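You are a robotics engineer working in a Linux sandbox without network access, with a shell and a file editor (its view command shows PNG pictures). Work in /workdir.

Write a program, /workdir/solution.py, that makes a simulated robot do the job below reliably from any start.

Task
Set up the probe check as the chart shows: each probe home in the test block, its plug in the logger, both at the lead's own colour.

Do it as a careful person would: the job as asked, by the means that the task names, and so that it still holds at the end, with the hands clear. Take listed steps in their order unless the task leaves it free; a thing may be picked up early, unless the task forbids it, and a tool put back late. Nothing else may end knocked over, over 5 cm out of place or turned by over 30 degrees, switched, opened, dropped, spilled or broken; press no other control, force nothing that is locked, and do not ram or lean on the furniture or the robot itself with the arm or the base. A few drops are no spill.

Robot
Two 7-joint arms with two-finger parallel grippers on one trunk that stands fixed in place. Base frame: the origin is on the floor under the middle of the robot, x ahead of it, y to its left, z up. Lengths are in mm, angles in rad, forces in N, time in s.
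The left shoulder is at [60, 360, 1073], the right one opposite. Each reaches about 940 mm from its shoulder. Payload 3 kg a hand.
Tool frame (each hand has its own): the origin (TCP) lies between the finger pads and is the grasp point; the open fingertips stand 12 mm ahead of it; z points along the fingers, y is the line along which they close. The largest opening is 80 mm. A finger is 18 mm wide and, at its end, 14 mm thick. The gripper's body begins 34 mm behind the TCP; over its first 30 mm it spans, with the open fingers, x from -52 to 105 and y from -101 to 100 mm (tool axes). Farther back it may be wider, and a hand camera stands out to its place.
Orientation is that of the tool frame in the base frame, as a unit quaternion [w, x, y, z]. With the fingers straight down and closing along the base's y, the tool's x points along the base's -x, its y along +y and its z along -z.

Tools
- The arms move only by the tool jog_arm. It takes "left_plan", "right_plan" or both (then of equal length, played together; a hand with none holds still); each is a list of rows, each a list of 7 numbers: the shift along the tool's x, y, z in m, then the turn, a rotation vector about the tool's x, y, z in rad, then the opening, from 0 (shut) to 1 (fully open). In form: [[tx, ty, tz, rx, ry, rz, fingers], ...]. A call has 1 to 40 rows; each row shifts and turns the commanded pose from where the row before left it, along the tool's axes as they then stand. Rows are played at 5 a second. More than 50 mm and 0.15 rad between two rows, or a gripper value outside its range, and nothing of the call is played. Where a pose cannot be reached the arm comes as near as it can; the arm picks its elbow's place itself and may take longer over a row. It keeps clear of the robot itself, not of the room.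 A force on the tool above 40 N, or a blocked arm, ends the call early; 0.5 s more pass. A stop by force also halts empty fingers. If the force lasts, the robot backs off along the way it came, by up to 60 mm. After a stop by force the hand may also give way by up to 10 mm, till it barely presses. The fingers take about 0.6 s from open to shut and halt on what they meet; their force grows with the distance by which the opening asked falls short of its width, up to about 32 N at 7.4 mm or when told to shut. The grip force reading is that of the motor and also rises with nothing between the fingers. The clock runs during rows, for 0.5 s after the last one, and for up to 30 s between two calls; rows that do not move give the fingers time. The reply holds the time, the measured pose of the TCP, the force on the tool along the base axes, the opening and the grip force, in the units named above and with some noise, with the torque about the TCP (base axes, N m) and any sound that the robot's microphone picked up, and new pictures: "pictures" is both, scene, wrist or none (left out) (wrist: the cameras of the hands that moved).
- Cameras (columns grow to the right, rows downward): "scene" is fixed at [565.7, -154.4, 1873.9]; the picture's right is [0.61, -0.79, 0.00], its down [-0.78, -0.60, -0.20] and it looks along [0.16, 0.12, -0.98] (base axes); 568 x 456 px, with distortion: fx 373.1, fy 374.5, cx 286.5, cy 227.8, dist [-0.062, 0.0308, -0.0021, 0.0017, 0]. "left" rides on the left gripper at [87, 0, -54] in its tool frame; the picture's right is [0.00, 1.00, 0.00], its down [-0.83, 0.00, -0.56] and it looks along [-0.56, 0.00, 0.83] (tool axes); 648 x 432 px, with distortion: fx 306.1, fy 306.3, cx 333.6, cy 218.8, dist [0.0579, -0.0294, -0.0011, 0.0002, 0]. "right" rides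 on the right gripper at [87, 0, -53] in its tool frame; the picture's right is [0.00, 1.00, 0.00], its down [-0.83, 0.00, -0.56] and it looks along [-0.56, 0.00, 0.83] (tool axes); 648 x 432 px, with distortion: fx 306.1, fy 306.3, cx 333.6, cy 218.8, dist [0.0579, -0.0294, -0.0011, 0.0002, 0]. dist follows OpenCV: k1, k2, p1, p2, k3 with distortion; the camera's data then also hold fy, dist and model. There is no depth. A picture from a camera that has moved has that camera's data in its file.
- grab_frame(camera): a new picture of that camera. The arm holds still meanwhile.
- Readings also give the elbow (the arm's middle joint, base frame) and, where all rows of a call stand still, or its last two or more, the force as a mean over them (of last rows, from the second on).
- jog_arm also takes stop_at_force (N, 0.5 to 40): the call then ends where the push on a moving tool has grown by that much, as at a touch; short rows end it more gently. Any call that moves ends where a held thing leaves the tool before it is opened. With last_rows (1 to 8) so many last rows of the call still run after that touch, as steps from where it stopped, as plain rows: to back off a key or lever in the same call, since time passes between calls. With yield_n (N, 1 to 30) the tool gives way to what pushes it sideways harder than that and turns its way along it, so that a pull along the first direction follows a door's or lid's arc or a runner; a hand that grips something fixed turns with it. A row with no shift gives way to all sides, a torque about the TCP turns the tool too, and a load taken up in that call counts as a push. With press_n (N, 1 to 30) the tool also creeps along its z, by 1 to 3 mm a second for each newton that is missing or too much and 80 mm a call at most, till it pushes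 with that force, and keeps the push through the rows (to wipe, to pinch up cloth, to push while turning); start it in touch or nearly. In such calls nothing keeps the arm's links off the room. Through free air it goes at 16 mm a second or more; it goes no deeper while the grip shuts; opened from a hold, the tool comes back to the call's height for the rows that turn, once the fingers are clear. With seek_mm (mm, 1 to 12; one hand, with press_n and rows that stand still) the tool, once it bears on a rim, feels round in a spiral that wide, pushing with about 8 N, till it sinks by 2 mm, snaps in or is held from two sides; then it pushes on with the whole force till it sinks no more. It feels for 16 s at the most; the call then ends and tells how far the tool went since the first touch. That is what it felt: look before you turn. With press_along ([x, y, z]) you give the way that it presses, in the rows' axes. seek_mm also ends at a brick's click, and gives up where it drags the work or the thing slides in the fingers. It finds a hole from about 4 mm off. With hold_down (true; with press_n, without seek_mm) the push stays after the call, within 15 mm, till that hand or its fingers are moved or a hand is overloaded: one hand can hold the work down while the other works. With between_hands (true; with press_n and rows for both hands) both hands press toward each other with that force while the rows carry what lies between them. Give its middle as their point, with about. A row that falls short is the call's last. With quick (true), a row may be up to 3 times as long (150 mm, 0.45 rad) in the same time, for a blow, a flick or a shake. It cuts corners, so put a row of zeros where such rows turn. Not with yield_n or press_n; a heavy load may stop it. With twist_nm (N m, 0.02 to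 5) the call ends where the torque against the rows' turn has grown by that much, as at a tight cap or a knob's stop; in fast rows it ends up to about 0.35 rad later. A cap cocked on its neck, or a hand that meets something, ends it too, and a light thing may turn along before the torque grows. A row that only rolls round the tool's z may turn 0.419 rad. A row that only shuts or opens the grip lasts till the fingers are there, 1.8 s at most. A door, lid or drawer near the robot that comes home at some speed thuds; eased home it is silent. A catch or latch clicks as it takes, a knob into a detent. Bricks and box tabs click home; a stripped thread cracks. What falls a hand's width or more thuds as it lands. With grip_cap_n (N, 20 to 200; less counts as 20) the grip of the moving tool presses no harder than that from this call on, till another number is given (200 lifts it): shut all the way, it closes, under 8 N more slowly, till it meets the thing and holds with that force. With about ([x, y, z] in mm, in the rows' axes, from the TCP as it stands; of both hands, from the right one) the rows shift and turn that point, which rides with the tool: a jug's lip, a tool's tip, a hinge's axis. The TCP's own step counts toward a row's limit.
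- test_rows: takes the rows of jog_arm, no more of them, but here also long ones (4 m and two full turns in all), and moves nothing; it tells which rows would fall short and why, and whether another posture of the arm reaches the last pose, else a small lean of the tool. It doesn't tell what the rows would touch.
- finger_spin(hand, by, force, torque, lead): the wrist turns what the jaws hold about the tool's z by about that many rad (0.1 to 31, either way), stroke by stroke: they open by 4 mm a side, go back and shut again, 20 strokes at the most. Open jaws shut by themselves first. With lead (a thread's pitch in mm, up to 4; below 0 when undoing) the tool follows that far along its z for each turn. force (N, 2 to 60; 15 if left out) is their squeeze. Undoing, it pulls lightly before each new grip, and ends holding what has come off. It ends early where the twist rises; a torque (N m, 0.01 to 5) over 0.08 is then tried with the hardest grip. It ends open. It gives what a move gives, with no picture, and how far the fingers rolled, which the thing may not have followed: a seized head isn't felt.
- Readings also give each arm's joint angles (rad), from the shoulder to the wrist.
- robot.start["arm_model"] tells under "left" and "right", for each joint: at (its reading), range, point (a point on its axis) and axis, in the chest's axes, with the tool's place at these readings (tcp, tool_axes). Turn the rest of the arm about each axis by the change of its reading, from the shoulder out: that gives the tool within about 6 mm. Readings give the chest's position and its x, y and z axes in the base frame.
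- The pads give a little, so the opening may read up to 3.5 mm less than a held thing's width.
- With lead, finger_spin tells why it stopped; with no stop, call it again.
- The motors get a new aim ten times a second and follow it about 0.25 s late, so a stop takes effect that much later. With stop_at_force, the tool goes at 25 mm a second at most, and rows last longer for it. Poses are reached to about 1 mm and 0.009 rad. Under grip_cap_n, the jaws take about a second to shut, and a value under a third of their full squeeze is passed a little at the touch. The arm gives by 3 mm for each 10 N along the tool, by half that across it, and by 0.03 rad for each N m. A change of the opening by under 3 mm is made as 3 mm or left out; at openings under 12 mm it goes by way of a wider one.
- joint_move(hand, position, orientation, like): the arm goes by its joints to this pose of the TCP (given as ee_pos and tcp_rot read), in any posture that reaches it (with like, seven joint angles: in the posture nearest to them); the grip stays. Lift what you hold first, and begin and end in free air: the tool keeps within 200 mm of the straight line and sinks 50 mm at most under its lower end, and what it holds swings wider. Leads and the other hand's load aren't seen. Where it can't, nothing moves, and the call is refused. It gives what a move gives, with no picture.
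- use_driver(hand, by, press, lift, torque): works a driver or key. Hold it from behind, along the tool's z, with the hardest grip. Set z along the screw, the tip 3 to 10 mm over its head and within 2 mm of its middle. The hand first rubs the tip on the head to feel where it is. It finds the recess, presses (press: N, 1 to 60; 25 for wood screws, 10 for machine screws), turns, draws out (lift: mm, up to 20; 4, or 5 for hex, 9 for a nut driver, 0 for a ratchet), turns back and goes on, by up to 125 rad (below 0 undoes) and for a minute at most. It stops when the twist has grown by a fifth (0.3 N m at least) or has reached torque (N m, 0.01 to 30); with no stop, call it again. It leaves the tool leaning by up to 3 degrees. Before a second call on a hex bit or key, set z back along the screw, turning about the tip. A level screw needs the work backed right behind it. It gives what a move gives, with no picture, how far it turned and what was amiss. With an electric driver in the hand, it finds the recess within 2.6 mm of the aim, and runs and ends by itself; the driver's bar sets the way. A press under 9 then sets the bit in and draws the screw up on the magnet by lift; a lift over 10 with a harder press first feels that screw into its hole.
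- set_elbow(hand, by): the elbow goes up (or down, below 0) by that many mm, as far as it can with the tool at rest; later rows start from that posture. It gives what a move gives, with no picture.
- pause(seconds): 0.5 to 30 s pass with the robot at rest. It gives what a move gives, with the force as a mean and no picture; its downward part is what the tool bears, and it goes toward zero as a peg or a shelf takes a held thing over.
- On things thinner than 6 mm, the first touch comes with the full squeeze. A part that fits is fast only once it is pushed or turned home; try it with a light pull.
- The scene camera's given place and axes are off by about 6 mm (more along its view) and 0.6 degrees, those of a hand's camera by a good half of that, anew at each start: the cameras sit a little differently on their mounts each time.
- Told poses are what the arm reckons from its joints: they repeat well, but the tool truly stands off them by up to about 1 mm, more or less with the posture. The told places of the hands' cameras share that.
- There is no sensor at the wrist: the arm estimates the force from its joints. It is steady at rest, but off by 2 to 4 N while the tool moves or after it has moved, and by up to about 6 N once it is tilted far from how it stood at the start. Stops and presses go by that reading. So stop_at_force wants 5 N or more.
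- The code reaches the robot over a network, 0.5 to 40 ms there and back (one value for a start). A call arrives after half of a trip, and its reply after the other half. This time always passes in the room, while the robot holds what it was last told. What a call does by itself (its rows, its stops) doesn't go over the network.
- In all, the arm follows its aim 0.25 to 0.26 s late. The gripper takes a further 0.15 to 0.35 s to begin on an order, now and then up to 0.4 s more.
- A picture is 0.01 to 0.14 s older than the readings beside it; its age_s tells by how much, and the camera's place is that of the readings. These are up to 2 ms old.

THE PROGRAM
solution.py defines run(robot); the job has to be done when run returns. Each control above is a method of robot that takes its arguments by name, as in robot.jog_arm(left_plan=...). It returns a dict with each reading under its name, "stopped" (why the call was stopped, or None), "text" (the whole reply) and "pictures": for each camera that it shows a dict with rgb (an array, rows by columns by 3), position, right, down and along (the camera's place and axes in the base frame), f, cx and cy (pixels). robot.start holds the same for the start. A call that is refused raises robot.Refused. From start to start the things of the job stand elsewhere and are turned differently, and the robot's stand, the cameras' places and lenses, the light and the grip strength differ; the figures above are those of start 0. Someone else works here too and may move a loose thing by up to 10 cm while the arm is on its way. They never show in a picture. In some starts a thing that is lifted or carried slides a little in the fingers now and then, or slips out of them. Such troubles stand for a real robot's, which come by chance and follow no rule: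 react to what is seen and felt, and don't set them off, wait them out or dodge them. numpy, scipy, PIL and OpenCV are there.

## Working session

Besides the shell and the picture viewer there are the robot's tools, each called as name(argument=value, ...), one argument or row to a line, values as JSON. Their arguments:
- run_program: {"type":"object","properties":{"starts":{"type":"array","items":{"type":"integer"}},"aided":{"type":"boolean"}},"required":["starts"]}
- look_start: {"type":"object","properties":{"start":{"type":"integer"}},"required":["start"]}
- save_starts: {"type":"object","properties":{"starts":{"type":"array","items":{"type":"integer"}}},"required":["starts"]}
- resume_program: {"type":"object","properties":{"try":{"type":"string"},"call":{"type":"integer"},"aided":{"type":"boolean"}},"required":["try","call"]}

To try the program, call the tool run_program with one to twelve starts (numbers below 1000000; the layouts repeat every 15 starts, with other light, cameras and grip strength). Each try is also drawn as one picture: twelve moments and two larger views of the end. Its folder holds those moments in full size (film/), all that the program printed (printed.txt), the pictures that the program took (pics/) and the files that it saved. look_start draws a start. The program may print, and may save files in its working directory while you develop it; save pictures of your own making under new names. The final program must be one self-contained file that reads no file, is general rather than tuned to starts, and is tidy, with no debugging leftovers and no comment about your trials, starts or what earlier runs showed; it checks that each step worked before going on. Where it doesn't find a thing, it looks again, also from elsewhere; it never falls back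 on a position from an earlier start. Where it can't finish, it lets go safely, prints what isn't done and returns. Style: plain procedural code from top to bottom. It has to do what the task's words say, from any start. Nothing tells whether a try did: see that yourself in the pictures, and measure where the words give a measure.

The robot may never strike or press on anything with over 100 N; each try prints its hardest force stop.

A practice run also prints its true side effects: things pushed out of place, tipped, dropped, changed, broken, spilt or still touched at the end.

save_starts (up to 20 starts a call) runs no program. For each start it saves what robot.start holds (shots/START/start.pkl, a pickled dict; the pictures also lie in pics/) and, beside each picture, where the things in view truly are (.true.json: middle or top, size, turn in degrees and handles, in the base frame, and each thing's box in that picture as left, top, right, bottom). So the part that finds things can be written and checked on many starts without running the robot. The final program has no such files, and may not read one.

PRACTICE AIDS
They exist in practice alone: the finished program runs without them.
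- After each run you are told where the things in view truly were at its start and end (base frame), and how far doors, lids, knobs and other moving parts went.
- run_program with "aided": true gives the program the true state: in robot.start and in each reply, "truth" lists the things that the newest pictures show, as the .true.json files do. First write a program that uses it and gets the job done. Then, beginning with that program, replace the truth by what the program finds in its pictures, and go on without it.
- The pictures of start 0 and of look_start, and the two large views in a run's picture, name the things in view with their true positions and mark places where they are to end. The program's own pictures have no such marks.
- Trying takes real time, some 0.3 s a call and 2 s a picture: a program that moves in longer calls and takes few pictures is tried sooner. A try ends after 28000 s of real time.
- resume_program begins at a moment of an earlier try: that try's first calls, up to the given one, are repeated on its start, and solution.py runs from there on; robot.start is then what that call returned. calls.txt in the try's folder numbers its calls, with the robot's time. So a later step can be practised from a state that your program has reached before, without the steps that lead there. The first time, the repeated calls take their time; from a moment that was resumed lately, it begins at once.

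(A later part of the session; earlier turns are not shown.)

```bash
cd /workdir && cat dev/p2_move.py dev/debug.py
```

```text
# ---------------------------------------------------------------- moving the hands

UPRIGHT = [0.0, -0.6, 0.0, 2.75, 0.0, 1.0, 0.0]


def orientation(angles):
    angles = np.asarray(angles, float)
    turns = Rotation.from_euler("ZYX", angles.reshape(-1, 3) * [1, -1, 1])
    return turns.as_matrix().reshape(angles.shape + (3,)) * [-1.0, 1.0, -1.0]


def bearing(hand, position):
    return np.arctan2(position[..., 1] - 360.0 * SIDE[hand], position[..., 0] - 60.0)


def wrist_yaw(hand, position, yaw):
    """The same yaw, counted in the turn that the last joint can give."""
    return nearest_turn(yaw, bearing(hand, position) - 45 * DEG * SIDE[hand])


def spare_reach(hand, position, angles):
    """How many mm the arm has to spare at this pose; below zero it is out of reach or past the last joint's end."""
    fingers = orientation(angles)[..., 2]
    arm = position - 207.0 * fingers - [60.0, 360.0 * SIDE[hand], 1073.0]
    along = np.sum(arm * fingers, -1)
    spare = 719.4 - np.hypot(along, np.sqrt(np.sum(arm * arm, -1) - along ** 2) - 88.0)
    twist = np.abs(SIDE[hand] * (np.asarray(angles)[..., 0] - bearing(hand, position)) / DEG + 45)
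    return np.minimum(spare, 3 * (158 - twist))


def tool_pose(hand):
    reading = world["reading"]
    position = np.array(reading[hand + "_ee_pos"], float)
    w, x, y, z = reading[hand + "_tcp_rot"]
    axes = Rotation.from_quat([x, y, z, w]).as_matrix()
    angles = Rotation.from_matrix(axes * [-1.0, 1.0, -1.0]).as_euler("ZYX") * [1, -1, 1]
    angles[0] = nearest_turn(angles[0], bearing(hand, position) + SIDE[hand] * reading[hand + "_joint angles"][6])
    return position, angles


def holds(hand):
    return world["grip"][hand] == 0 and 9.0 < world["reading"][hand + "_opening"] < 15.0


def path_rows(hand, path, grip, step):
    (position, angles), rows = tool_pose(hand), []
    axes = orientation(angles)
    for goal, goal_angles in path:
        goal, goal_angles = np.asarray(goal, float), np.asarray(goal_angles, float)
        count = int(max(np.linalg.norm(goal - position) / step, np.linalg.norm(goal_angles - angles) / 0.13)) + 1
        for i in range(1, count + 1):
            after = orientation(angles + (goal_angles - angles) * i / count)
            shift, turn = (goal - position) @ axes / count / 1000, Rotation.from_matrix(axes.T @ after).as_rotvec()
            rows.append([*map(float, shift), *map(float, turn), grip])
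            axes = after
        position, angles = goal, goal_angles
    return rows


def move(hand, *path, opening=None, step=40.0, rest=0, picture=False, **options):
    """Takes the hand through the poses (position, angles) and then rests for some rows. Returns the reply."""
    grip = world["grip"][hand] if opening is None else float(opening) / 80.0
    rows = path_rows(hand, path, grip, step) + [[0.0] * 6 + [grip]] * rest
    for first in range(0, len(rows), 40):
        pictures = "wrist" if picture and first + 40 >= len(rows) else "none"
        reading = world["robot"].jog_arm(**{hand + "_plan": rows[first:first + 40]}, pictures=pictures, **options)
        world["reading"], world["grip"][hand] = reading, grip
        trace(hand, reading, path)  #DEBUG
        if reading["stopped"]:
            break
    return reading


def look(hand, *path, **options):
    """Moves the hand, lets it settle and returns what its camera sees."""
    reading = move(hand, *path, rest=3, picture=True, **options)
    if reading["stopped"]:
        reading = move(hand, rest=3, picture=True)
    view = plain_view(reading["pictures"][hand], world["fix"][hand])
    keep(hand, reading)  #DEBUG
    if hand not in world["table"]:
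        world["table"][hand] = table_colour(view)
    return add_shades(view, world["table"][hand])


def route(hand, position, angles, height=TABLE + 160):
    """A way to a pose that goes over the logger, and turns the hand only well in front of the chart."""
    start, attitude = tool_pose(hand)
    position, angles = np.asarray(position, float), np.asarray(angles, float)
    way = [([*start[:2], max(start[2], height)], attitude), ([min(start[0], 720), start[1], max(start[2], height)], attitude),
           ([min(position[0], 720), position[1], max(position[2], height)], angles),
           ([*position[:2], max(position[2], height)], angles), (position, angles)]
    before = [(start, attitude)] + way
    return [b for a, b in zip(before, way) if np.linalg.norm(np.subtract(a[0], b[0])) > 1 or b is way[2]]


def park(hand):
    """Takes the hand to the side, and sets its arm upright again if the elbow has swung out."""
    if world["parked"][hand]:
        return
    reading = move(hand, *route(hand, (390, 450 * SIDE[hand], TABLE + 290), (0, 0, 0)))
    world["parked"][hand] = not reading["stopped"]
    if world["parked"][hand] and abs(reading[hand + "_joint angles"][2]) > 0.4:
        try:
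            world["reading"] = world["robot"].joint_move(hand=hand, position=reading[hand + "_ee_pos"],
                                                         orientation=reading[hand + "_tcp_rot"], like=UPRIGHT)
            trace(hand, world["reading"], []); note("! posture", reading[hand + "_joint angles"][2], world["reading"][hand + "_joint angles"][2])  #DEBUG
        except world["robot"].Refused as refusal:
            print("The arm stays as it is:", refusal)


def use(hand):
    """Gets the other hand out of the way, and this one's arm into a good posture if it is empty."""
    park(OTHER[hand])
    if abs(world["reading"][hand + "_joint angles"][2]) > 1.0 and not holds(hand):
        park(hand)
    world["parked"][hand] = False


# ---------------------------------------------------------------- finding the block and the logger

def find_rows(view):
    """Finds both rows and the order of their colours in a view that shows them whole."""
    found = {kind: read_colours(view, kind, search_row(view, kind)[0]) for kind in UNITS}
    note("rows", [(f[0], round(float(f[2]), 2), "".join(c[0] for c in f[1])) for f in found.values()])  #DEBUG
    if min(match for _, _, match in found.values()) < 0.55:
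        return False
    world["rows"] = {kind: row for kind, (row, _, _) in found.items()}
    world["order"] = {kind: order for kind, (_, order, _) in found.items()}
    return True


def locate_units():
    """Looks for the block and the logger from one place after another, unless they are located. Returns whether they are."""
    for hand, y in (("left", 0), ("right", 0), ("left", 150), ("right", -150), ("left", 300), ("right", -300)):
        if not world["located"]:
            use(hand)
            world["located"] = find_rows(look(hand, *route(hand, (560, y, TABLE + 260), (0, 12 * DEG, 0)), opening=80))
    return world["located"]


def calibrate(hand):
    """Finds how the hand's camera truly sits on its mount, from several views of the sockets."""
    use(hand)
    side, middle, seen = SIDE[hand], world["rows"]["probe"], []
    prior = x = np.r_[np.zeros(6), world["rows"]["probe"], world["rows"]["plug"]]
    for dx, dy, z, yaw, pitch, roll in ((-110, 30, 250, 0, 10, 0), (-80, 30, 140, 0, 8, 0), (-60, -20, 110, 25, 5, 0),
                                        (20, 40, 180, 0, -10, 0), (-50, 110, 110, -35, 10, 0), (-60, 70, 150, 0, 22, -15)):
        position = (middle[0] + dx, middle[1] + side * dy, TABLE + z)
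        angles = np.array([side * yaw, pitch, side * roll]) * DEG
        view = look(hand, *([(position, angles)] if seen else route(hand, position, angles)), opening=80)
        for i, kind in enumerate(UNITS):
            fit = fit_row(view, kind)
            if fit:
                seen.append((view, i, fit[1]))
        if not seen:
            continue

        def residuals(x):
            return np.concatenate([row_misfit(with_fix(v, x), x[6 + 4 * i:10 + 4 * i], edges) for v, i, edges in seen])

        x = solve(residuals, prior, [3, 3, 4, 0.6, 0.6, 0.6] + 2 * [20, 20, 1, 0.1], x, 2.0, 3)
        x = solve(residuals, prior, [3, 3, 4, 0.6, 0.6, 0.6] + 2 * [20, 20, 1, 0.1], x, 0.4, 5)
        world["fix"][hand], world["rows"] = x[:6], {"probe": x[6:10], "plug": x[10:14]}
    note("calibrated", hand, x, len(seen), np.median(np.abs(residuals(x))).round(2))  #DEBUG
    return len(seen) >= 6

import pickle, os
np.set_printoptions(precision=2, suppress=True, linewidth=250)
LOG = []
OUT = []
STATE = {}
LIMIT = 8
CAP = 2300
FILM = False
PROBES_ONLY = False
RESUME = None
def resumed():
    if RESUME:
        state = pickle.loads(pickle.load(open(RESUME[0] + "/state.pkl", "rb"))[RESUME[1]])
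        world.update(state)
    return bool(RESUME)
def note(*words):
    OUT.append(f"[{world.get('calls', 0)}] " + " ".join(str(w) for w in words))
    if words[0] == "=====":
        STATE[world["calls"]] = pickle.dumps({k: v for k, v in world.items() if k not in ("robot", "reading", "views")})
def begin(kind, colour):
    world["job"] = (kind, colour)
    note("=====", kind, colour, world["reading"]["t"])
JOINTS = []
def trace(hand, reading, path):
    world["calls"] = world.get("calls", 0) + 1
    extra = " | ".join(l for l in reading["text"].split("\n") if not l.startswith(("left_", "right_", "chest", "t:", "left joints", "right joints")))
    p, a = tool_pose(hand)
    if reading["t"] > CAP:
        raise SystemExit("cap")
    JOINTS.append((world["calls"], reading["left_joint angles"], reading["right_joint angles"], reading["left_opening"], reading["right_opening"]))
    err = np.round(p - path[-1][0], 1) if len(path) else ""
    other = "left" if hand == "right" else "right"
    hold = f"H{reading[other + '_wrist_force']}" if np.linalg.norm(reading[other + "_wrist_force"]) > 8 else ""
    note("   ", hand[0], reading["t"], p.round(1), (a / DEG).round(1), "err", err, "F", reading[hand + "_wrist_force"], hold, "o", reading[hand + "_opening"], extra[:260])
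def keep(hand, reading):
    LOG.append(dict(call=world["calls"], hand=hand, pic=reading["pictures"][hand], truth=reading.get("truth"), pose=tool_pose(hand), opening=reading[hand + "_opening"],
                    fix=world["fix"][hand], table=world["table"].get(hand), rows=dict(world.get("rows", {})), order=world.get("order"), job=world.get("job"), held=world.get("held"), home=set(world.get("home", ()))))
def film(hand):
    reading = world["robot"].grab_frame(camera="scene")
    world["calls"] += 1
    LOG.append(dict(call=world["calls"], hand=hand, pic=reading["pictures"]["scene"], truth=reading.get("truth"), job=world.get("job"), tag="film"))
    note("film", [(t["name"], t["centre"]) for t in reading.get("truth", []) if t["name"].startswith(world["job"][1] + " p")])
def tag(name):
    LOG[-1]["tag"] = name
def finish():
    pickle.dump(LOG, open("log.pkl", "wb"))
    pickle.dump(JOINTS, open("joints.pkl", "wb"))
    pickle.dump(STATE, open("state.pkl", "wb"))
    open("notes.txt", "w").write("\n".join(OUT))
_run = run
def run(robot):
    try:
        _run(robot)
    finally:
        finish()
```

```bash
cd /workdir && cat dev/p3_pick.py
```

```text
# ---------------------------------------------------------------- finding an end and planning its grasp

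PLAN = grid(440, 900, -520, 520, TABLE + 3, 2.0)


def note_wall(view):
    """Records how far back the table is free, before something large and white: the chart."""
    points = grid(840, 1100, -750, 750, TABLE, 2.0)
    pixels = project(view, points)
    white = (sample(view["shades"]["white"], pixels) > 0.5) & (pixels[..., 1] < 305) & ~hidden(view, points)
    white = cv2.morphologyEx(white.astype(np.uint8), cv2.MORPH_OPEN, np.ones((4, 24), np.uint8))
    white = cv2.morphologyEx(cv2.morphologyEx(white, cv2.MORPH_CLOSE, np.ones((13, 13), np.uint8)), cv2.MORPH_OPEN, np.ones((15, 15), np.uint8))
    front = np.where(white.any(0), points[white.argmax(0), 0, 0], 1100.0)
    world["wall"] = np.minimum(world["wall"], cv2.erode(front[None], np.ones((1, 21), np.uint8))[0])


def seated_pose(kind, colour):
    row = world["rows"][kind]
    return np.r_[socket_place(kind, colour) - ENDS[kind]["half"] * direction(row[3]), row[3], 0.0]


def loose_ends(view, colour):
    """The well seen ends of this lead, leaving out those that are home."""
    ends = [end for end in spot_ends(view, colour) if end["score"] > 1.0 and (end["kind"], colour) not in world["home"]]
    for kind in ENDS:
        if (kind, colour) in world["home"]:
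            seat = project(view, seated_pose(kind, colour)[:3])
            size = 25 * view["f"] / np.linalg.norm(seated_pose(kind, colour)[:3] - view["position"])
            ends = [end for end in ends if np.linalg.norm(project(view, end["pose"][:3]) - seat) > size]
    return ends


def find(view, kind, colour, near):
    """The pose of a loose end of this kind, or of the piece of cord nearest to a place; or None."""
    if kind == "cord":
        return next(iter(cord_pieces(view, colour, near)), None)
    poses = {end["kind"]: end["pose"] for end in loose_ends(view, colour)[::-1]}
    if kind in poses:
        poses[kind], _ = climb(lambda trials: end_score(view, colour, kind, trials), poses[kind], [1, 1, 0, 0.04, 0])
    world["ends"].update({(seen, colour): pose for seen, pose in poses.items()})
    return poses.get(kind)


def look_down(x, y, height, yaw=0.0, hand=None):
    """A view of the table around a place, from the hand on that side."""
    if hand is None:
        hand = "left" if y > 0 else "right"
        hand = OTHER[hand] if world["parked"][hand] and abs(y) < 120 else hand
    use(hand)
    move(hand, *route(hand, (np.clip(x, 560, 760), y, TABLE + height), (yaw, -10 * DEG, 0)))
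    view = look(hand, opening=80)
    tag("search")  #DEBUG
    return view


def survey(hand, own=None):
    """Looks over the table on this hand's side. Notes where ends lie, and where anything but the own lead does."""
    best, y = {}, world["rows"]["probe"][1] + 240 * SIDE[hand]
    use(hand)
    for x, z, pitch in ((640, 230, -12), (720, 250, 2))[:1 if own else 2]:
        view = look(hand, *route(hand, (x, y, TABLE + z), (0, pitch * DEG, 0)), opening=80)
        tag("survey")  #DEBUG
        note_wall(view)
        for kind in UNITS:
            fit = fit_row(view, kind)
            if fit and np.linalg.norm(fit[0] - world["rows"][kind]) > 5:
                note("! moved", kind, (fit[0] - world["rows"][kind]).round())  #DEBUG
                world["rows"][kind] = fit[0]
        pixels = project(view, PLAN)
        free = cv2.dilate(view["shades"][own], np.ones((5, 5), np.uint8)) if own else 0.0
        taken = 1.0 - sample(np.maximum(view["bare"], free), pixels, np.nan)
        world["clutter"] = np.where(np.isfinite(taken) & (pixels[..., 1] < 300) & ~hidden(view, PLAN), taken, world["clutter"])
        for colour in COLOURS:
            for end in loose_ends(view, colour):
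                if end["score"] > best.get((end["kind"], colour), 0):
                    best[end["kind"], colour], world["ends"][end["kind"], colour] = end["score"], end["pose"]


def likely_place(kind, colour):
    ends = world["ends"]
    return ends.get((kind, colour), ends.get(("plug", colour), ends.get(("probe", colour), seated_pose(kind, colour))))


def search_end(kind, colour):
    """Looks for an end from one place after another, beginning where it is likely to be. Returns its pose or None."""
    middle, guess = world["rows"]["probe"][1], likely_place(kind, colour)
    side = 1 if guess[1] > middle else -1
    places = [(guess[0] + 10, guess[1], 200, 0)]
    for s in (side, -side):
        places += [(620, middle + 220 * s, 230, 0), (750, middle + 260 * s, 230, 0), (580, middle + 40 * s, 200, 0),
                   (760, middle + 60 * s, 260, 0), (660, middle + 300 * s, 200, -70 * s), (660, middle + 450 * s, 260, 0)]
    for x, y, height, yaw in places:
        pose = find(look_down(x, y, height, yaw * DEG), kind, colour, guess)
        if pose is not None:
            return pose
    return None


def hand_points(openings):
    """Points on the outside of the hand in the tool frame, for each opening; the first eight are the fingertips."""
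    body = [(x, y, -35) for x in (-19, -6, 6, 19) for y in np.arange(-88, 89, 16)]
    body += [(x, y, z) for x in (-31, 31) for y in np.arange(-90, 91, 22.5) for z in (-46, -75, -110)]
    body += [(x, y, z) for x in (-18, 18) for y in (-101, 101) for z in (-45, -75, -110)]
    body += [(x, y, z) for y in (-24, 0, 24) for x, z in ((-52, -45), (-52, -81), (60, -45), (87, -43), (107, -68), (85, -95))]
    fingers = np.array([(x, s * y, z) for z, thick in ((12, 14), (-5, 19), (-22, 25)) for x in (-9, 9) for s in (-1, 1)
                        for y in (0.01, thick)])
    fingers = fingers + np.reshape(openings, (-1, 1, 1)) / 2 * np.sign(fingers) * [0, 1, 0]
    return np.concatenate([fingers, np.broadcast_to(body, (len(fingers), len(body), 3))], 1)


def clearance(positions, angles, openings, beside=None):
    """The least distance from the hand to the block, the logger, the ends that are home, the chart and the table."""
    points = positions[:, None] + hand_points(openings) @ np.swapaxes(orientation(angles), 1, 2)
    boxes = [unit_box(kind) for kind in UNITS]
    for kind, colour in world["home"]:
        if kind != beside:
            size = np.array([ENDS[kind]["half"] + 5, ENDS[kind]["radius"], ENDS[kind]["radius"]])
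            axes = row_axes(world["rows"][kind])
            boxes.append((seated_pose(kind, colour)[:3] - 5 * axes[0], axes, size))
    wall = world["wall"][np.clip((points[..., 1] + 750) / 2, 0, 749).astype(int)]
    least = np.minimum((wall + 0.15 * (points[..., 2] - TABLE) - points[..., 0]).min(1), (points[:, 24:, 2] - TABLE - 12).min(1))
    for middle, axes, half in boxes:
        out = np.abs((points - middle) @ axes.T) - half
        least = np.minimum(least, (np.linalg.norm(np.maximum(out, 0), axis=2) + np.minimum(out.max(2), 0)).min(1))
    return least


def holding_pose(held, centre, heading, roll=0.0):
    """The hand's pose that puts the held end (middle and axis in the tool frame) level at this place and heading."""
    axes = orientation((heading, np.arctan2(held[1][2], -held[1][0]), roll))
    axes = Rotation.from_rotvec(np.cross(axes @ held[1], direction(heading))).as_matrix() @ axes
    angles = Rotation.from_matrix(axes * [-1.0, 1.0, -1.0]).as_euler("ZYX") * [1, -1, 1]
    angles[0] = nearest_turn(angles[0], heading)
    return centre - axes @ held[0], angles


def seating_hand(kind, colour):
    """The hand on the socket's side pushes the end home; the other one steadies the block or the logger."""
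    return "left" if world["order"][kind].index(colour) < 4 else "right"


def seating_roll(hand, kind, colour, held, margin=0.0):
    """The least sideways lean with which this hand can put the held end into its socket, or None."""
    seat = seated_pose(kind, colour)
    if kind == "plug" and hand != seating_hand(kind, colour) or held[1][0] > 0 or not -2 < held[0][2] < 12:
        return None
    for roll in np.array([0, 3, -3, 6, -6]) * DEG:
        position, angles = holding_pose(held, seat[:3], seat[3], roll)
        room = clearance(position[None], angles[None], [18.0], kind)[0]
        if spare_reach(hand, position, angles) > 3 + 3 * margin and room > 0.5 + margin and angles[1] > margin * DEG:
            return roll
    return None


def planned_hold(shift, pitch, depth=7.5):
    axis = np.array([-np.cos(pitch), 0.0, np.sin(pitch)])
    return np.array([0.0, 0.0, depth]) - shift * axis, axis


def clutter_cost(view, kind, pose, positions, angles, openings):
    """How much of other things lies where the fingers would come down, or between them and the end."""
    points = grid(pose[0] - 70, pose[0] + 70, pose[1] - 70, pose[1] + 70, pose[2] - 2, 1.0)
    local = np.abs((points - pose[:3]) @ np.array([direction(pose[3]), direction(pose[3] + np.pi / 2)]).T)
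    shape = ENDS.get(kind, CORD)
    own = (local[..., 0] < shape["half"] + 12) & (local[..., 1] < shape["radius"] + 1.5)
    taken = ((sample(view["bare"], project(view, points), 1.0) < 0.5) & ~own).astype(np.uint8)
    thick = cv2.morphologyEx(taken, cv2.MORPH_OPEN, cv2.getStructuringElement(cv2.MORPH_ELLIPSE, (9, 9)))
    tips = np.array([(x, s * y, 10.0) for x in np.arange(-10, 11, 4) for s in (-1, 1) for y in np.arange(-5, 16, 2.5) + 0.01])
    sides = np.array([s for _ in range(6) for s in (-1, 1) for _ in range(9)])
    tips = tips + openings[:, None, None] / 2 * sides[:, None] * [0, 1, 0]
    spots = (positions[:, None] + tips @ np.swapaxes(orientation(angles), 1, 2) - points[0, 0])[..., [1, 0]]
    return 25 * sample(taken.astype(np.float32), spots).mean(1) + 100 * sample(thick.astype(np.float32), spots).mean(1)


def plan_grasp(kind, colour, pose, view=None):
    """The best way to take an end or a cord that lies at this pose, or None. One that does not allow seating costs more."""
    radius, along = ENDS.get(kind, CORD)["radius"], direction(pose[3], pose[4])
    shifts = {"probe": (1.0, -3.0, 5.0, -7.0), "plug": (-2.5, -5.0, 2.0), "cord": (0.0,)}[kind]
    shift, slant, pitch, roll, turn, gap = combinations(
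        shifts, np.arange(-45, 46, 15) * DEG, np.arange(-12, 25, 6) * DEG, np.arange(-8, 9, 4) * DEG, (0, np.pi), (5.0, 2.5)).T
    openings = 2 * radius / np.cos(slant) + 18 * np.tan(np.abs(slant)) + 2 * gap + 6 * (kind == "cord")
    angles = np.stack([pose[3] + slant + turn, pitch, roll], 1)
    axes, grips = orientation(angles), pose[:3] + shift[:, None] * along
    lowest = (hand_points(openings)[:, :8] @ axes[:, 2, :, None])[..., 0].min(1)
    depth = np.maximum(7.0, (1.0 - radius - lowest) / -axes[:, 2, 2])
    positions = grips - depth[:, None] * axes[:, :, 2]
    room = np.minimum(*(clearance(positions + 2 * UP - back * axes[:, :, 2], angles, openings) for back in (0, 35)))
    cost = np.abs(pitch / DEG - 12) / 10 + (slant / DEG / 18) ** 2 + np.abs(roll / DEG) / 4 + np.abs(shift - shifts[0]) / 8
    cost += (5 - gap) / 4 + 3 * ramp(depth + radius, 16, 19) + 3 * ramp(room, 12, 2) + 1e3 * ((room < 2) | (depth + radius > 19))
    if view is not None:
        cost += clutter_cost(view, kind, pose, positions, angles, openings)
    plans = []
    for hand in SIDE:
        angles[:, 0] = wrist_yaw(hand, positions, angles[:, 0])
        spare, direct = spare_reach(hand, positions, angles), np.zeros(len(cost), bool)
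        total = cost + 3 * ramp(spare, 25, 5) + 1e3 * (spare < 5) + ramp(spare, 150, 25)
        if kind == "cord":
            total += np.abs(roll / DEG) + np.abs(pitch / DEG) / 3
        else:
            for s, p in combinations(shifts, np.unique(pitch[pitch > 0])):
                if seating_roll(hand, kind, colour, planned_hold(s, p), 2.5) is not None:
                    direct |= (shift == s) & (pitch == p) & (turn == 0)
            total += 14 * ~direct + 2 * (hand != seating_hand(kind, colour))
        i = total.argmin()
        note("plan", hand, round(total[i], 1), "shift", shift[i], "slant", round(slant[i] / DEG), (angles[i] / DEG).round(), "open", round(openings[i]), "depth", round(depth[i], 1), "room", round(room[i]), "spare", round(spare[i]), direct[i])  #DEBUG
        plans.append(dict(cost=total[i], hand=hand, position=positions[i], angles=angles[i].copy(), opening=openings[i],
                          grip=grips[i], pose=pose, view=view))
    plan = min(plans, key=lambda p: p["cost"])
    return plan if plan["cost"] < 1e3 else None


def held_pose(hand, held):
    position, angles = tool_pose(hand)
    centre, along = position + orientation(angles) @ held[0], orientation(angles) @ held[1]
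    return np.r_[centre, np.arctan2(along[1], along[0]), np.arcsin(along[2])]


def check_hold(hand, kind, held, view):
    """The hold as the hand's own camera shows it, or None if the end is not seen there."""
    pose, share = fit_held(view, kind, held_pose(hand, held))
    position, angles = tool_pose(hand)
    seen = (pose[:3] - position) @ orientation(angles), direction(pose[3], pose[4]) @ orientation(angles)
    note("hold", seen[0], "yaw", round(seen[1][1] / DEG, 2), "pitch", round(np.arcsin(seen[1][2]) / DEG, 2), "share", round(share, 2))  #DEBUG
    world["held"] = seen  #DEBUG
    return seen if share > 0.6 and holds(hand) else None


def covered(view, kind, colour, pose):
    """Whether the cord of another lead shows across the grip of the end at this pose."""
    half = ENDS[kind]["half"] - 2
    pixels = project(view, pose[:3] + grid(-half, half, -4.5, 5, 6.0, 1.5) @ row_axes(pose))
    return any(sample(view["shades"][other], pixels).mean() > 0.05 for other in COLOURS if other not in (colour, "white", "brown"))


def crowding(view, kind, colour, pose):
    """Shifts of the end in its own axes, and for each how many square mm of other things would lie close beside it."""
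    shifts, shape = grid(-70, 71, -70, 71, 0.0, 1.0), ENDS[kind]
    pixels, along, across = project(view, pose[:3] - 2 * UP + shifts @ row_axes(pose)), shifts[..., 0], np.abs(shifts[..., 1])
    own = cv2.dilate(sample(view["shades"][colour], pixels), np.ones((5, 5), np.uint8)) > 0.4
    own |= (np.abs(along) < shape["half"] + 2) & (across < shape["radius"] + 1)
    own |= (-16 < along + shape["half"]) & (along < shape["half"] + shape["pin"] + 8) & (across < np.where(along > 0, 3.5, 5.5))
    other = ((sample(view["bare"], pixels) < 0.5) & ~own).astype(np.float32)
    other = cv2.morphologyEx(other, cv2.MORPH_OPEN, np.ones((2, 2), np.uint8))
    return shifts, cv2.boxFilter(other, -1, (27, 2 * int(shape["half"]) + 19), normalize=False)


def lift_off(hand):
    position, angles = tool_pose(hand)
    move(hand, (position - 50 * orientation(angles)[:, 2], angles), step=15)


def line_up(kind, colour, plan):
    """Looks again from close by and plans anew, till the plan stands. Returns it, or None."""
    for _ in range(3):
        if plan is None:
            break
        hand, back = plan["hand"], -orientation(plan["angles"])[:, 2]
        use(hand)
        view = look(hand, *route(hand, plan["position"] + 85 * back, plan["angles"]), opening=max(plan["opening"], 30))
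        tag("hover")  #DEBUG
        pose = find(view, kind, colour, plan["grip"])
        if pose is None:
            view = look_down(plan["grip"][0] + 10, plan["grip"][1], 180, hand=hand)
            pose = find(view, kind, colour, plan["grip"])
        if pose is None:
            break
        note("hover", pose)  #DEBUG
        before, plan = plan, plan_grasp(kind, colour, pose, view)
        if plan and plan["hand"] == hand and np.linalg.norm(plan["grip"] - before["grip"]) < 25:
            return plan
    return None


def reach_down(hand, position, angles, opening):
    """Lowers the open hand along its fingers to this pose, or till it touches."""
    back = -orientation(angles)[:, 2]
    turning = abs(tool_pose(hand)[1][0] - angles[0]) > 50 * DEG or np.linalg.norm(tool_pose(hand)[0] - position) > 120
    way = route(hand, position + 85 * back, angles) if turning else []
    move(hand, *way, (position + 60 * back, angles), opening=opening, step=30)
    move(hand, (position + 22 * back, angles), step=20, rest=2)
    move(hand, (position, angles), step=5, rest=1, stop_at_force=9)


def set_aside(kind, colour, plan):
    """Moves an end away from a cord beside it, with the fingertips too high to catch that. Returns whether it did."""
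    hand, pose = plan["hand"], plan["pose"]
    shifts, crowd = crowding(plan["view"], kind, colour, pose)
    note("crowd", crowd[70, 70], covered(plan["view"], kind, colour, pose))  #DEBUG
    if crowd[70, 70] < 25 or pose[2] > TABLE + 15 or covered(plan["view"], kind, colour, pose):
        return False
    cost = cv2.GaussianBlur(crowd, (0, 0), 5) + 0.2 * np.linalg.norm(shifts, axis=2)
    cost += 1e4 * ((np.abs(shifts[..., 0] + 5) > 20) | (np.abs(shifts[..., 1]) > 45))
    shift = shifts[np.unravel_index(cost.argmin(), cost.shape)] @ row_axes(pose)
    start, angles = np.r_[plan["grip"][:2], TABLE + 16.6], plan["angles"] * [1, 0, 0]
    places, attitudes = np.array([start, start + shift]), np.array([angles, angles])
    note("! aside", crowd[70, 70], shift.round(), cost.min().round(), clearance(places, attitudes, [plan["opening"]] * 2))  #DEBUG
    if cost.min() > 30 or min(*spare_reach(hand, places, attitudes), *clearance(places, attitudes, [plan["opening"]] * 2)) < 2:
        return False
    reach_down(hand, start, angles, plan["opening"])
    move(hand, opening=0, rest=4)
    move(hand, (start + 6 * UP, angles), (start + shift + 6 * UP, angles), (start + shift + UP, angles), step=4, stop_at_force=8)
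    move(hand, opening=22, rest=3)
    lift_off(hand)
    world["ends"][kind, colour] = pose + [*shift, 0, 0]
    return True


def take(kind, colour, pose):
    """Grasps the end at this pose and lifts it, unless a cord is caught with it. Returns the hand and the hold, or None."""
    plan = line_up(kind, colour, plan_grasp(kind, colour, pose))
    if plan and set_aside(kind, colour, plan):
        plan = line_up(kind, colour, plan_grasp(kind, colour, world["ends"][kind, colour]))
    if plan is None:
        return None
    hand, pose = plan["hand"], plan["pose"]
    reach_down(hand, plan["position"], plan["angles"], plan["opening"])
    began = world["reading"]["t"]
    on_cord = move(hand, opening=0, rest=4)["t"] - began > 4.0
    position, angles = tool_pose(hand)
    axes = orientation(angles)
    along = direction(pose[3], pose[4]) @ axes
    axis = unit(along * [1, 0, 1])
    held = ((plan["grip"] - position) @ axes * [1, 0, 1] + ((pose[:3] - plan["grip"]) @ axes @ along) * axis, axis)
    world["held"] = held  #DEBUG
    if holds(hand) and not on_cord:
        view = look(hand, (position - 20 * axes[:, 2], angles), (position - 20 * axes[:, 2] + 40 * UP, angles), step=15)
        tag("lifted")  #DEBUG
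        held = (check_hold(hand, kind, held, view) if axis[0] < 0 else None) or held
        if holds(hand) and not (kind == "probe" and covered(view, kind, colour, held_pose(hand, held))):
            return hand, held
        if holds(hand):
            move(hand, (position - 20 * axes[:, 2], angles), (position + UP, angles), step=5, stop_at_force=8)
    note("! refused", on_cord, world["reading"][hand + "_opening"])  #DEBUG
    move(hand, opening=plan["opening"], rest=3)
    lift_off(hand)
    return None
```

```bash
cd /workdir && cat dev/p1_look.py
```

```text
"""Set up the probe check: each probe into the test block and its plug into the logger, colour by colour.

Lengths are in mm and angles in rad, in the base frame. A hand's attitude is (yaw, pitch, roll), all zero with the
fingers down and the camera on the robot's side. An end's pose is (x, y, z, heading, tilt) of the middle of its grip.
"""
import cv2
import numpy as np
from scipy.optimize import linear_sum_assignment
from scipy.spatial.transform import Rotation

DEG = np.pi / 180
UP = np.array([0.0, 0.0, 1.0])
SIDE = {"left": 1, "right": -1}
OTHER = {"left": "right", "right": "left"}
TABLE = 740.0
SPACING = 32.0
DISC = 12.3
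HOME = 2.5

# The block takes the probes, the logger the plugs: height of the sockets, of the top above them, and so on.
UNITS = {
    "probe": dict(height=22.0, top=24.25, label=9.65, depth=60.0, width=136.0),
    "plug": dict(height=80.0, top=45.4, label=13.1, depth=95.0, width=136.0),
}
# Half length and radius of an end's grip, length of its pin, how deep that goes in freely, and how high to aim it.
ENDS = {
    "probe": dict(half=21.3, radius=7.3, pin=39.1, free=25.0, aim=0.5),
    "plug": dict(half=13.5, radius=6.4, pin=13.3, free=5.0, aim=-0.6),
}
CORD = dict(half=12.0, radius=2.0)
# Hue in degrees and its tolerance, range of saturation, range of log brightness: all against the bare table.
COLOURS = {
    "red": (-3, 15, 0.5, 9.0, -9.0, 9.0),
    "blue": (232, 22, 0.4, 9.0, -9.0, 9.0),
    "green": (148, 25, 0.35, 9.0, -9.0, 9.0),
    "yellow": (86, 11, 0.45, 9.0, -9.0, 9.0),
    "white": (243, 30, 0.07, 0.33, -0.25, 9.0),
    "brown": (24, 30, 0.11, 0.56, -1.6, -0.08),
    "purple": (292, 24, 0.35, 9.0, -9.0, 9.0),
    "orange": (48, 20, 0.45, 9.0, -0.9, 9.0),
}

world = {}


# ---------------------------------------------------------------- geometry and fitting

def unit(vectors):
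    return vectors / (np.linalg.norm(vectors, axis=-1, keepdims=True) + 1e-9)


def ramp(x, low, high):
    return np.clip((x - low) / (high - low), 0.0, 1.0)


def direction(heading, tilt=0.0):
    heading, tilt = np.broadcast_arrays(heading, tilt)
    return np.stack([np.cos(heading) * np.cos(tilt), np.sin(heading) * np.cos(tilt), np.sin(tilt)], -1)


def nearest_turn(angle, near):
    return angle + 2 * np.pi * np.round((near - angle) / (2 * np.pi))


def combinations(*choices):
    return np.stack(np.meshgrid(*choices, indexing="ij"), -1).reshape(-1, len(choices)).astype(float)


def grid(x0, x1, y0, y1, z, step):
    x, y = np.meshgrid(np.arange(x0, x1, step), np.arange(y0, y1, step), indexing="ij")
    return np.stack([x, y, np.full(x.shape, z)], -1).astype(float)


def solve(residuals, prior, spread, start, tolerance, rounds=6):
    """Robust Gauss-Newton fit of pixel residuals, held to a prior."""
    x, spread = np.array(start, float), np.asarray(spread, float)
    for _ in range(rounds):
        r = residuals(x)
        jacobian = np.array([(residuals(x + 1e-3 * s) - r) / 1e-3 for s in np.diag(spread)]).T
        weights = 0.25 / (1 + (r / tolerance) ** 2)
        normal = (jacobian.T * weights) @ jacobian + np.eye(len(x))
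        x -= spread * np.linalg.solve(normal, jacobian.T @ (weights * r) + (x - prior) / spread)
    return x


def climb(score, start, spread, rounds=8, count=200):
    """Random search that narrows down on the best scores."""
    random, best, spread = np.random.default_rng(0), np.array(start, float), np.array(spread, float)
    for _ in range(rounds):
        trials = best + spread * random.standard_normal((count, len(best)))
        trials[0] = best
        elite = trials[np.argsort(-score(trials))[:count // 8]]
        best, spread = elite.mean(0), 0.3 * spread + 0.7 * elite.std(0)
    return best, float(score(best[None])[0])


# ---------------------------------------------------------------- pictures

def with_fix(view, fix):
    """The view with its camera shifted (mm) and turned (centirad) from where it is told to be."""
    return dict(view, position=view["told"] + fix[:3] @ view["told_axes"],
                axes=Rotation.from_rotvec(fix[3:6] / 100).as_matrix() @ view["told_axes"])


def plain_view(picture, fix):
    u, _, v = np.linalg.svd(np.array([picture[k] for k in ("right", "down", "along")], float))
    rgb = cv2.GaussianBlur(np.asarray(picture["rgb"], np.float32), (0, 0), 0.6)
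    return with_fix(dict(picture, rgb=rgb, told=np.array(picture["position"], float), told_axes=u @ v), fix)


def project(view, points):
    q = (points - view["position"]) @ view["axes"].T
    depth = np.maximum(q[..., 2], 1e-3)
    x, y = np.clip(q[..., 0] / depth, -1.5, 1.5), np.clip(q[..., 1] / depth, -1.5, 1.5)
    k1, k2, p1, p2, k3 = view["dist"]
    r = x * x + y * y
    s = 1 + r * (k1 + r * (k2 + r * k3))
    u = x * s + 2 * p1 * x * y + p2 * (r + 2 * x * x)
    v = y * s + p1 * (r + 2 * y * y) + 2 * p2 * x * y
    return np.stack([view["f"] * u + view["cx"], view["fy"] * v + view["cy"]], -1)


def sample(image, pixels, outside=0.0):
    flat = pixels.reshape(-1, 2).astype(np.float32)
    count = len(flat)
    flat = np.pad(flat, ((0, 512 - count % 512), (0, 0))).reshape(-1, 512, 2)
    values = cv2.remap(image, flat, None, cv2.INTER_LINEAR, borderValue=(outside,) * 4)
    return values.reshape((-1,) + image.shape[2:])[:count].reshape(pixels.shape[:-1] + image.shape[2:])


def chroma(rgb):
    logs = np.log(rgb + 4.0)
    return np.stack([logs[..., 0] - logs[..., 1], logs[..., 1] - logs[..., 2]], -1)


def table_colour(view):
    """The commonest colour on the table's top: the white balance for this camera."""
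    colours = sample(view["rgb"], project(view, grid(520, 900, -450, 450, TABLE, 5)), -1e3).reshape(-1, 3)
    colours = colours[colours.min(1) > 50]
    tints = chroma(colours)
    centre = np.median(tints, 0)
    for share in (60, 45, 30, 30):
        distance = np.linalg.norm(tints - centre, axis=1)
        near = distance <= np.percentile(distance, share)
        centre = tints[near].mean(0)
    return np.median(colours[near], 0)


def add_shades(view, table):
    """Adds to the view how much each pixel looks like each lead's colour, like black and like bare table."""
    tint = chroma(view["rgb"]) - chroma(table)
    hue, saturation = np.arctan2(tint[..., 1], tint[..., 0]) / DEG, np.hypot(tint[..., 0], tint[..., 1])
    value, bare = np.log(view["rgb"].max(2) + 4.0), saturation < 0.05
    value -= np.median(value[bare]) if bare.mean() > 0.15 else np.log(0.9 * table.max())
    view.update(soft=np.sqrt(view["rgb"]), value=value.astype(np.float32), shades={})
    view["vivid"] = ramp(np.linalg.norm(tint + [0.05, 0.12], axis=2), 0.15, 0.45).astype(np.float32)
    view["black"] = (ramp(value, -0.5, -1.2) * ramp(saturation, 0.7, 0.4)).astype(np.float32)
    view["bare"] = (ramp(saturation, 0.14, 0.07) * ramp(value, -1.2, -0.8)).astype(np.float32)
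    for name, (centre, width, least, most, darkest, brightest) in COLOURS.items():
        shade = ramp(np.abs((hue - centre + 180) % 360 - 180), 1.25 * width, 0.75 * width)
        shade *= ramp(saturation, 0.7 * least, 1.3 * least) * ramp(saturation, 1.15 * most, 0.85 * most)
        shade *= ramp(value, darkest - 0.2, darkest + 0.2) * ramp(value, brightest + 0.1, brightest - 0.1)
        view["shades"][name] = shade.astype(np.float32)
    return view


def find_edges(view, pixels, across, span, width=1.5):
    """The strongest edge within span of each pixel, along the given directions, and whether it is a clear one."""
    steps = np.reshape(span, (-1, 1)) * np.linspace(-1, 1, 41) + np.zeros((len(pixels), 1))
    lines, half = pixels[:, None] + steps[..., None] * across[:, None], 0.5 * across[:, None]
    slope = np.linalg.norm(sample(view["soft"], lines + half, np.nan) - sample(view["soft"], lines - half, np.nan), axis=2)
    inside, slope = np.isfinite(slope).all(1), np.nan_to_num(slope) + 1e-4
    peak = steps[np.arange(len(steps)), slope.argmax(1)]
    weights = slope ** 3 * (np.abs(steps - peak[:, None]) < np.reshape(width, (-1, 1)))
    found = pixels + ((weights * steps).sum(1) / weights.sum(1))[:, None] * across
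    return found, inside & (slope.max(1) > 0.25) & (np.abs(peak) < 0.95 * span)


# ---------------------------------------------------------------- the rows of sockets: (x, y, z, yaw) of their middles

def row_axes(row):
    return np.array([direction(row[3]), direction(row[3] + np.pi / 2), UP])


def socket_place(kind, colour):
    row = world["rows"][kind]
    return row[:3] + SPACING * (3.5 - world["order"][kind].index(colour)) * row_axes(row)[1]


def row_marks(kind):
    """Points on each socket's coloured disc and on its label on the top, in the row's axes."""
    shape = UNITS[kind]
    marks = [(0, 9.5 * np.cos(a), 9.5 * np.sin(a)) for a in np.arange(4) * np.pi / 2]
    marks += [(shape["label"] + a, b, shape["top"]) for a in (-4.5, 4.5) for b in (-6.5, 6.5)]
    return np.array(marks) + SPACING * (3.5 - np.arange(8))[:, None, None] * [0, 1, 0]


def search_row(view, kind):
    """The best place for a row of eight evenly spaced patches of colour, and its score."""
    shape, step, layers = UNITS[kind], 2.0, []
    for height in (shape["height"], shape["height"] + shape["top"]):
        points = grid(450, 1050, -450, 450, TABLE + height, step)
        layers.append(cv2.GaussianBlur(sample(view["vivid"], project(view, points)), (0, 0), 0.8))
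    best = (None, -np.inf)
    for yaw in np.arange(-30, 30.1, 1.5) * DEG:
        score = 0.0
        for layer, back, spread in zip(layers, (0.0, shape["label"]), (7.0, 5.0)):
            kernel = np.zeros((101, 161), np.float32)
            marks = [(SPACING * (k - 3.5) + side, 1 / 16) for k in range(8) for side in (-spread, spread)]
            for along, weight in marks + [(SPACING * (k - 3), -1 / 7) for k in range(7)]:
                spot = (along * direction(yaw + np.pi / 2) + back * direction(yaw)) / step
                kernel[50 + round(spot[0]), 80 + round(spot[1])] += weight
            score = score + cv2.filter2D(layer, -1, kernel, borderType=cv2.BORDER_CONSTANT) / 2
        at = np.unravel_index(score.argmax(), score.shape)
        if score[at] > best[1]:
            best = (np.array([*points[at][:2], TABLE + shape["height"], yaw]), float(score[at]))
    return best


def read_colours(view, kind, row):
    """Gives each socket its colour; the row may be a socket or two off. Returns row, colours and how well they match."""
    best = (row, None, -1.0)
    for shift in (0, -1, 1, -2, 2):
        moved = row + [*(shift * SPACING * row_axes(row)[1]), 0]
        pixels = project(view, moved[:3] + row_marks(kind) @ row_axes(moved))
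        match = np.array([sample(shade, pixels).mean(1) for shade in view["shades"].values()]).T
        sockets, colours = linear_sum_assignment(-match)
        if match[sockets, colours].mean() > best[2]:
            best = (moved, [list(COLOURS)[c] for c in colours], match[sockets, colours].mean())
    return best


def row_outline(kind):
    shape, points, normals = UNITS[kind], [], []
    for k in range(8):
        middle = np.array([0.0, SPACING * (3.5 - k), 0.0])
        for angle in np.arange(32) * np.pi / 16:
            normals.append([0.0, np.cos(angle), np.sin(angle)])
            points.append(middle + DISC * np.array(normals[-1]))
        for along in (-0.6, -0.2, 0.2, 0.6):
            for a, b in ((1, along), (-1, along), (along, 1), (along, -1)):
                normals.append([int(a), int(b), 0.0])
                points.append(middle + [shape["label"] + 7.0 * a, 9.0 * b, shape["top"]])
    return np.array(points), np.array(normals)


def trace_row(view, kind, row, reach):
    """Where the outlines of the discs and labels show in the picture, within reach (mm) of their expected places."""
    local, normals = row_outline(kind)
    points, normals = row[:3] + local @ row_axes(row), normals @ row_axes(row)
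    tangents = np.cross(normals, np.where(local[:, 2:] > DISC + 1, UP, row_axes(row)[0]))
    pixels = project(view, points)
    across = unit(project(view, points + 0.5 * tangents) - pixels)[:, ::-1] * [1, -1]
    scale = np.sum((project(view, points + normals) - pixels) * across, 1)
    across, scale = across * np.sign(scale)[:, None], np.abs(scale)
    found, clear = find_edges(view, pixels, across, np.maximum(reach * scale, 2.0), np.maximum(0.6 * scale, 1.5))
    gap = np.maximum(1.2 * scale, 2.0)[:, None] * across
    for k, colour in enumerate(world["order"][kind]):
        part, shade = slice(48 * k, 48 * k + 48), view["shades"][colour]
        clear[part] &= sample(shade, found[part] - gap[part]) - sample(shade, found[part] + gap[part]) > 0.4
    clear &= scale > 0.3
    return local[clear], found[clear], across[clear]


def row_misfit(view, row, edges):
    local, found, across = edges
    return np.sum((project(view, row[:3] + local @ row_axes(row)) - found) * across, 1)


def refine_row(view, kind, start, spread):
    """The row's pose near a first guess, the edges that show it, and how many of them fit (0 if too few do)."""
    row = start
    for reach in (3.5, 2.0, 1.0):
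        edges = trace_row(view, kind, row, reach)
        row = solve(lambda r: row_misfit(view, r, edges), start, spread, row, reach / 3, 4)
    fitting = np.sum(np.abs(row_misfit(view, row, edges)) < 1.1)
    return row, edges, fitting * (fitting >= max(35, 0.65 * len(edges[0])))


def fit_row(view, kind):
    """The row's pose in this picture and the edges that show it, or None. It counts as moved only if that fits clearly better."""
    last, marks = world["rows"][kind], row_marks(kind)
    near, far = np.arange(-14, 14.1, 1.0), np.arange(-130, 130.1, 3.25)
    best = refine_row(view, kind, last, [0.8, 0.8, 0.4, 0.005])
    for trials in (combinations(near, near, [0], [0]), combinations(far, far, [0], np.arange(-24, 25, 3) * DEG)):
        score = []
        for turn in np.unique(trials[:, 3]):
            rows = last + trials[trials[:, 3] == turn]
            points = rows[:, None, None, :3] + marks @ row_axes(rows[0])
            seen = [sample(view["shades"][c], project(view, points[:, k])) for k, c in enumerate(world["order"][kind])]
            score.append(np.c_[np.sum(seen, (0, 2)), rows])
        score = np.concatenate(score)
        moved = refine_row(view, kind, score[score[:, 0] >= score[:, 0].max() - 0.3, 1:].mean(0), [4.0, 4.0, 1.0, 0.02])
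        best = moved if moved[2] > max(best[2] + 15, 50) else best
        if best[2]:
            return best[:2]
    return None


def unit_box(kind):
    """Middle, axes and half sizes of the block or the logger."""
    shape, row = UNITS[kind], world["rows"][kind]
    tall = shape["height"] + shape["top"]
    middle = np.array([*(row[:3] + shape["depth"] / 2 * row_axes(row)[0])[:2], TABLE + tall / 2])
    return middle, row_axes(row), np.array([shape["depth"] / 2, shape["width"], tall / 2])


def surfaces(height):
    """Grids of points at this height over the table, over the block's top and over the logger's."""
    tops = [middle + grid(-half[0], half[0], -half[1], half[1], half[2] + height, 1.5) @ axes
            for middle, axes, half in map(unit_box, UNITS)]
    return [grid(460, 1030, -750, 750, TABLE + height, 1.5)] + tops


def hidden(view, points):
    """Whether the block or the logger stands between the camera and each point."""
    result = np.zeros(points.shape[:-1], bool)
    for kind in UNITS:
        middle, axes, half = unit_box(kind)
        start, way = (view["position"] - middle) @ axes.T, (points - view["position"]) @ axes.T + 1e-9
        low, high = (-half - start) / way, (half - start) / way
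        result |= np.minimum(low, high).max(-1) < np.minimum(np.maximum(low, high).min(-1), 1.0)
    return result


# ---------------------------------------------------------------- the ends of the leads

def end_score(view, colour, kind, poses):
    """How well the picture shows this end at each of the poses: about 1.6 at best."""
    half, radius, pin = (ENDS[kind][k] for k in ("half", "radius", "pin"))
    centres, along = poses[:, :3], direction(poses[:, 3], poses[:, 4])
    sight = unit(centres - view["position"])
    across = unit(np.cross(along, sight))
    ahead = np.sign(np.sum(along * sight, 1))[:, None] * np.cross(along, across)
    axes = np.stack([along, across, ahead], 1)

    def read(image, points):
        return sample(image, project(view, centres[:, None] + np.array(points) @ axes))

    shade, stations = view["shades"][colour], np.linspace(1.2 - half, half - 1.2, 7)
    grip = read(shade, [(s, k * (radius - 1.5), 0) for s in stations for k in (-1, 0, 1)]).mean(1)
    beside = read(shade, [(s, k * (radius + 1.3), 0) for s in stations for k in (-1, 1)]).mean(1)
    beyond = read(shade, [(s * (half + d), k * 4, s * 0.7 * radius) for k in (-1, 1) for s, d in ((1, 1.5), (1, 5), (-1, 1.5))])
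    boot = read(view["black"], [(-half - s, k * 1.2, -2) for s in (2, 5, 8) for k in (-1, 1)]).mean(1)
    lines = read(view["value"], [(s, k, 0) for s in np.linspace(half + 6, half + pin - 2, 5) for k in (-5, -1, 0, 1, 5)])
    lines = lines.reshape(-1, 5, 5)
    metal = ramp(np.abs(lines[..., 1:4] - lines[..., [0, 4]].mean(2, keepdims=True)).mean(2), 0.0, 0.25).mean(1)
    return grip * (1 + 0.5 * boot + 0.2 * metal) - 0.6 * beside - 0.5 * beyond.mean(1)


def spot_ends(view, colour):
    """Everything in the picture that may be an end of this lead, lying on the table or on a unit; the best first."""
    found = []
    for points, doubt in zip(surfaces(7.0), (0.0, 0.25, 0.25)):
        plan = cv2.blur(sample(view["shades"][colour], project(view, points)), (7, 7))
        count, labels = cv2.connectedComponents((plan > 0.62).astype(np.uint8))
        for blob in (points[labels == label] for label in range(1, count)):
            if not 8 < len(blob) < 900 or hidden(view, blob).mean() > 0.5:
                continue
            middle, tries = blob.mean(0), []
            main = np.linalg.svd(blob - middle, full_matrices=False)[2][0]
            for kind, shape in ENDS.items():
                for turn in (0, np.pi):
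                    start = [*middle[:2], middle[2] - 7.0 + shape["radius"], np.arctan2(main[1], main[0]) + turn, 0.0]
                    pose, score = climb(lambda poses: end_score(view, colour, kind, poses), start, [5, 5, 0, 0.25, 0], 7, 120)
                    tries.append(dict(kind=kind, pose=pose, score=score - doubt))
            found.append(max(tries, key=lambda end: end["score"]))
    return sorted(found, key=lambda end: -end["score"])


def cord_pieces(view, colour, near):
    """Poses of short straight pieces of this lead's cord, on the table or on a unit; the nearest to a place first."""
    pieces = []
    for points in surfaces(CORD["radius"]):
        seen = ((sample(view["shades"][colour], project(view, points)) > 0.5) & ~hidden(view, points)).astype(np.uint8)
        thick = cv2.dilate(cv2.erode(seen, np.ones((6, 6), np.uint8)), np.ones((21, 21), np.uint8))
        cord = points[seen > thick]
        for point in cord[::5]:
            piece = cord[np.linalg.norm(cord - point, axis=1) < CORD["half"]]
            _, spread, axes = np.linalg.svd(piece - piece.mean(0))
            if len(piece) > 25 and spread[0] > 3.5 * spread[1] and all(np.linalg.norm(p[:3] - point) > 15 for p in pieces):
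                pieces.append(np.r_[piece.mean(0), np.arctan2(axes[0, 1], axes[0, 0]), 0.0])
    return sorted(pieces, key=lambda piece: np.linalg.norm(piece[:2] - near[:2]))


def end_outline(kind):
    """Marks on an end's outline as the holding hand sees it: station, radius, angle, whether lengthwise, and part."""
    half, rim, pin = ENDS[kind]["half"], ENDS[kind]["radius"] + 0.28, ENDS[kind]["pin"]
    marks = [(-half, 4.0, a, 0, 0) for a in np.linspace(-95, 95, 13)]
    marks += [(-half - 10.3 * t, 4.0 - 1.33 * t, a, 1, 0) for t in (0.25, 0.45, 0.65, 0.85) for a in (-108, 108)]
    marks += [(1.05 - half, rim, s * a, 0, 1) for a in np.linspace(85, 140, 8) for s in (-1, 1)]
    marks += [(-half - 10.3, 1.75, a, 0, 1) for a in (-30, -10, 10, 30)]
    marks += [(half - (2.6 if kind == "probe" else 0.4), rim, a, 0, 2) for a in np.linspace(-50, 50, 13)]
    if kind == "probe":
        marks += [(half + pin - d, 1.9, a, 1, 2) for d in (3, 6, 9, 12) for a in (-88, 88)]
        marks += [(half + pin, 1.5, a, 0, 2) for a in (-25, 0, 25)]
    return np.array(marks) * [1, 1, DEG, 1, 1]


def outline_pixels(view, marks, poses):
    """Where the marks show for each pose, and the outward direction across the outline there."""
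    centres, along = poses[:, None, :3], direction(poses[:, 3], poses[:, 4])[:, None]
    side = unit(np.cross(along, view["position"] - centres))
    station, radius, angle, lengthwise = (marks[:, i, None] for i in range(4))
    out = np.cos(angle) * np.cross(side, along) + np.sin(angle) * side
    points = centres + station * along + radius * out
    tangents = np.where(lengthwise, along + 0.13 * out * (station < 0), np.cross(along, out))
    pixels = project(view, points)
    across = unit(project(view, points + 0.2 * tangents) - pixels)[..., ::-1] * [1, -1]
    return pixels, across * np.sign(np.sum((project(view, points + 0.2 * out) - pixels) * across, -1))[..., None]


def outline_score(view, marks, poses, gap=1.5):
    pixels, across = outline_pixels(view, marks, poses)
    step = sample(view["soft"], pixels + gap * across) - sample(view["soft"], pixels - gap * across)
    step = np.where(marks[:, 4] == 0, np.maximum(step.max(-1), 0), np.linalg.norm(step, axis=-1))
    return (step / (step + 1.0)).mean(1)


def fit_held(view, kind, guess):
    """The pose of an end between the fingers, found near the guess or farther off, and the share of its outline seen."""
    marks, half = end_outline(kind), ENDS[kind]["half"]
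    rear = guess[:3] - half * direction(guess[3], guess[4])
    sight = unit(rear - view["position"])
    side = unit(np.cross(direction(guess[3], guess[4]), sight))

    def poses(x):
        angles = guess[3:] + x[:, 3:]
        return np.c_[rear + x[:, :3] @ [side, np.cross(side, sight), sight] + half * direction(*angles.T), angles]

    def misfit(x):
        return np.sum((outline_pixels(view, marks, poses(x[None]))[0][0] - found) * across, 1) * clear

    back, fits = marks[marks[:, 4] < 2], []
    trials = combinations([-0.7, 0, 0.7], np.arange(-12, 12.1, 0.4), np.arange(-9, 9.1, 3), [0], np.array([-22, -10, 0, 10]) * DEG)
    far = trials[np.argmax(outline_score(view, back, poses(trials), 2.0))]
    far, _ = climb(lambda x: outline_score(view, back, poses(x)), far, [0.3, 0.3, 2.0, 0, 0.1], 6)
    for start, tilts in ((np.zeros(5), np.arange(-2.4, 2.5, 0.3)), (far, np.arange(-8.1, 8.2, 0.3))):
        trials = start + combinations([-0.3, 0, 0.3], [-0.3, 0, 0.3], [0], np.arange(-2, 2.1, 0.5) * DEG, tilts * DEG)
        x = trials[np.argmax(outline_score(view, marks, poses(trials)))]
        for span in (2.2, 1.8):
            pixels, across = (v[0] for v in outline_pixels(view, marks, poses(x[None])))
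            found, clear = find_edges(dict(soft=view["rgb"] / 10), pixels, across, span)
            x = solve(lambda x: 4 * misfit(x), np.zeros(5), [1, 5, 4, 0.03, 0.15], x, 2.0, 4)
        fits.append((poses(x[None])[0], np.mean(clear & (np.abs(misfit(x)) < 0.6))))
    return fits[int(fits[1][1] > fits[0][1] + 0.05)]


def in_socket(view, kind, colour):
    """How far the end stands out from its home in the socket and its pose, or None if it is not seen there."""
    shape, marks = ENDS[kind], end_outline(kind)
    out, yaw, droop = combinations(np.arange(-2, shape["pin"] - 4, 0.5), np.linspace(-1, 1, 7), (0.7, 1.0)).T
    play = np.where(shape["pin"] - out < shape["free"], 0.75 / (shape["pin"] - out), 0.0)
    angles = np.stack([world["rows"][kind][3] + yaw * play, droop * play], 1)
    poses = np.c_[socket_place(kind, colour) - (shape["half"] + out)[:, None] * direction(*angles.T), angles]
    score = outline_score(view, marks[marks[:, 4] < 2], poses) + 0.3 * end_score(view, colour, kind, poses)
    best = score.argmax()
    note("in socket", colour, kind, out[best], (poses[best, 3:] - [world["rows"][kind][3], 0]) / DEG, poses[best, :3], score[best].round(2))  #DEBUG
    return (out[best], poses[best]) if score[best] > 0.55 else None
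```

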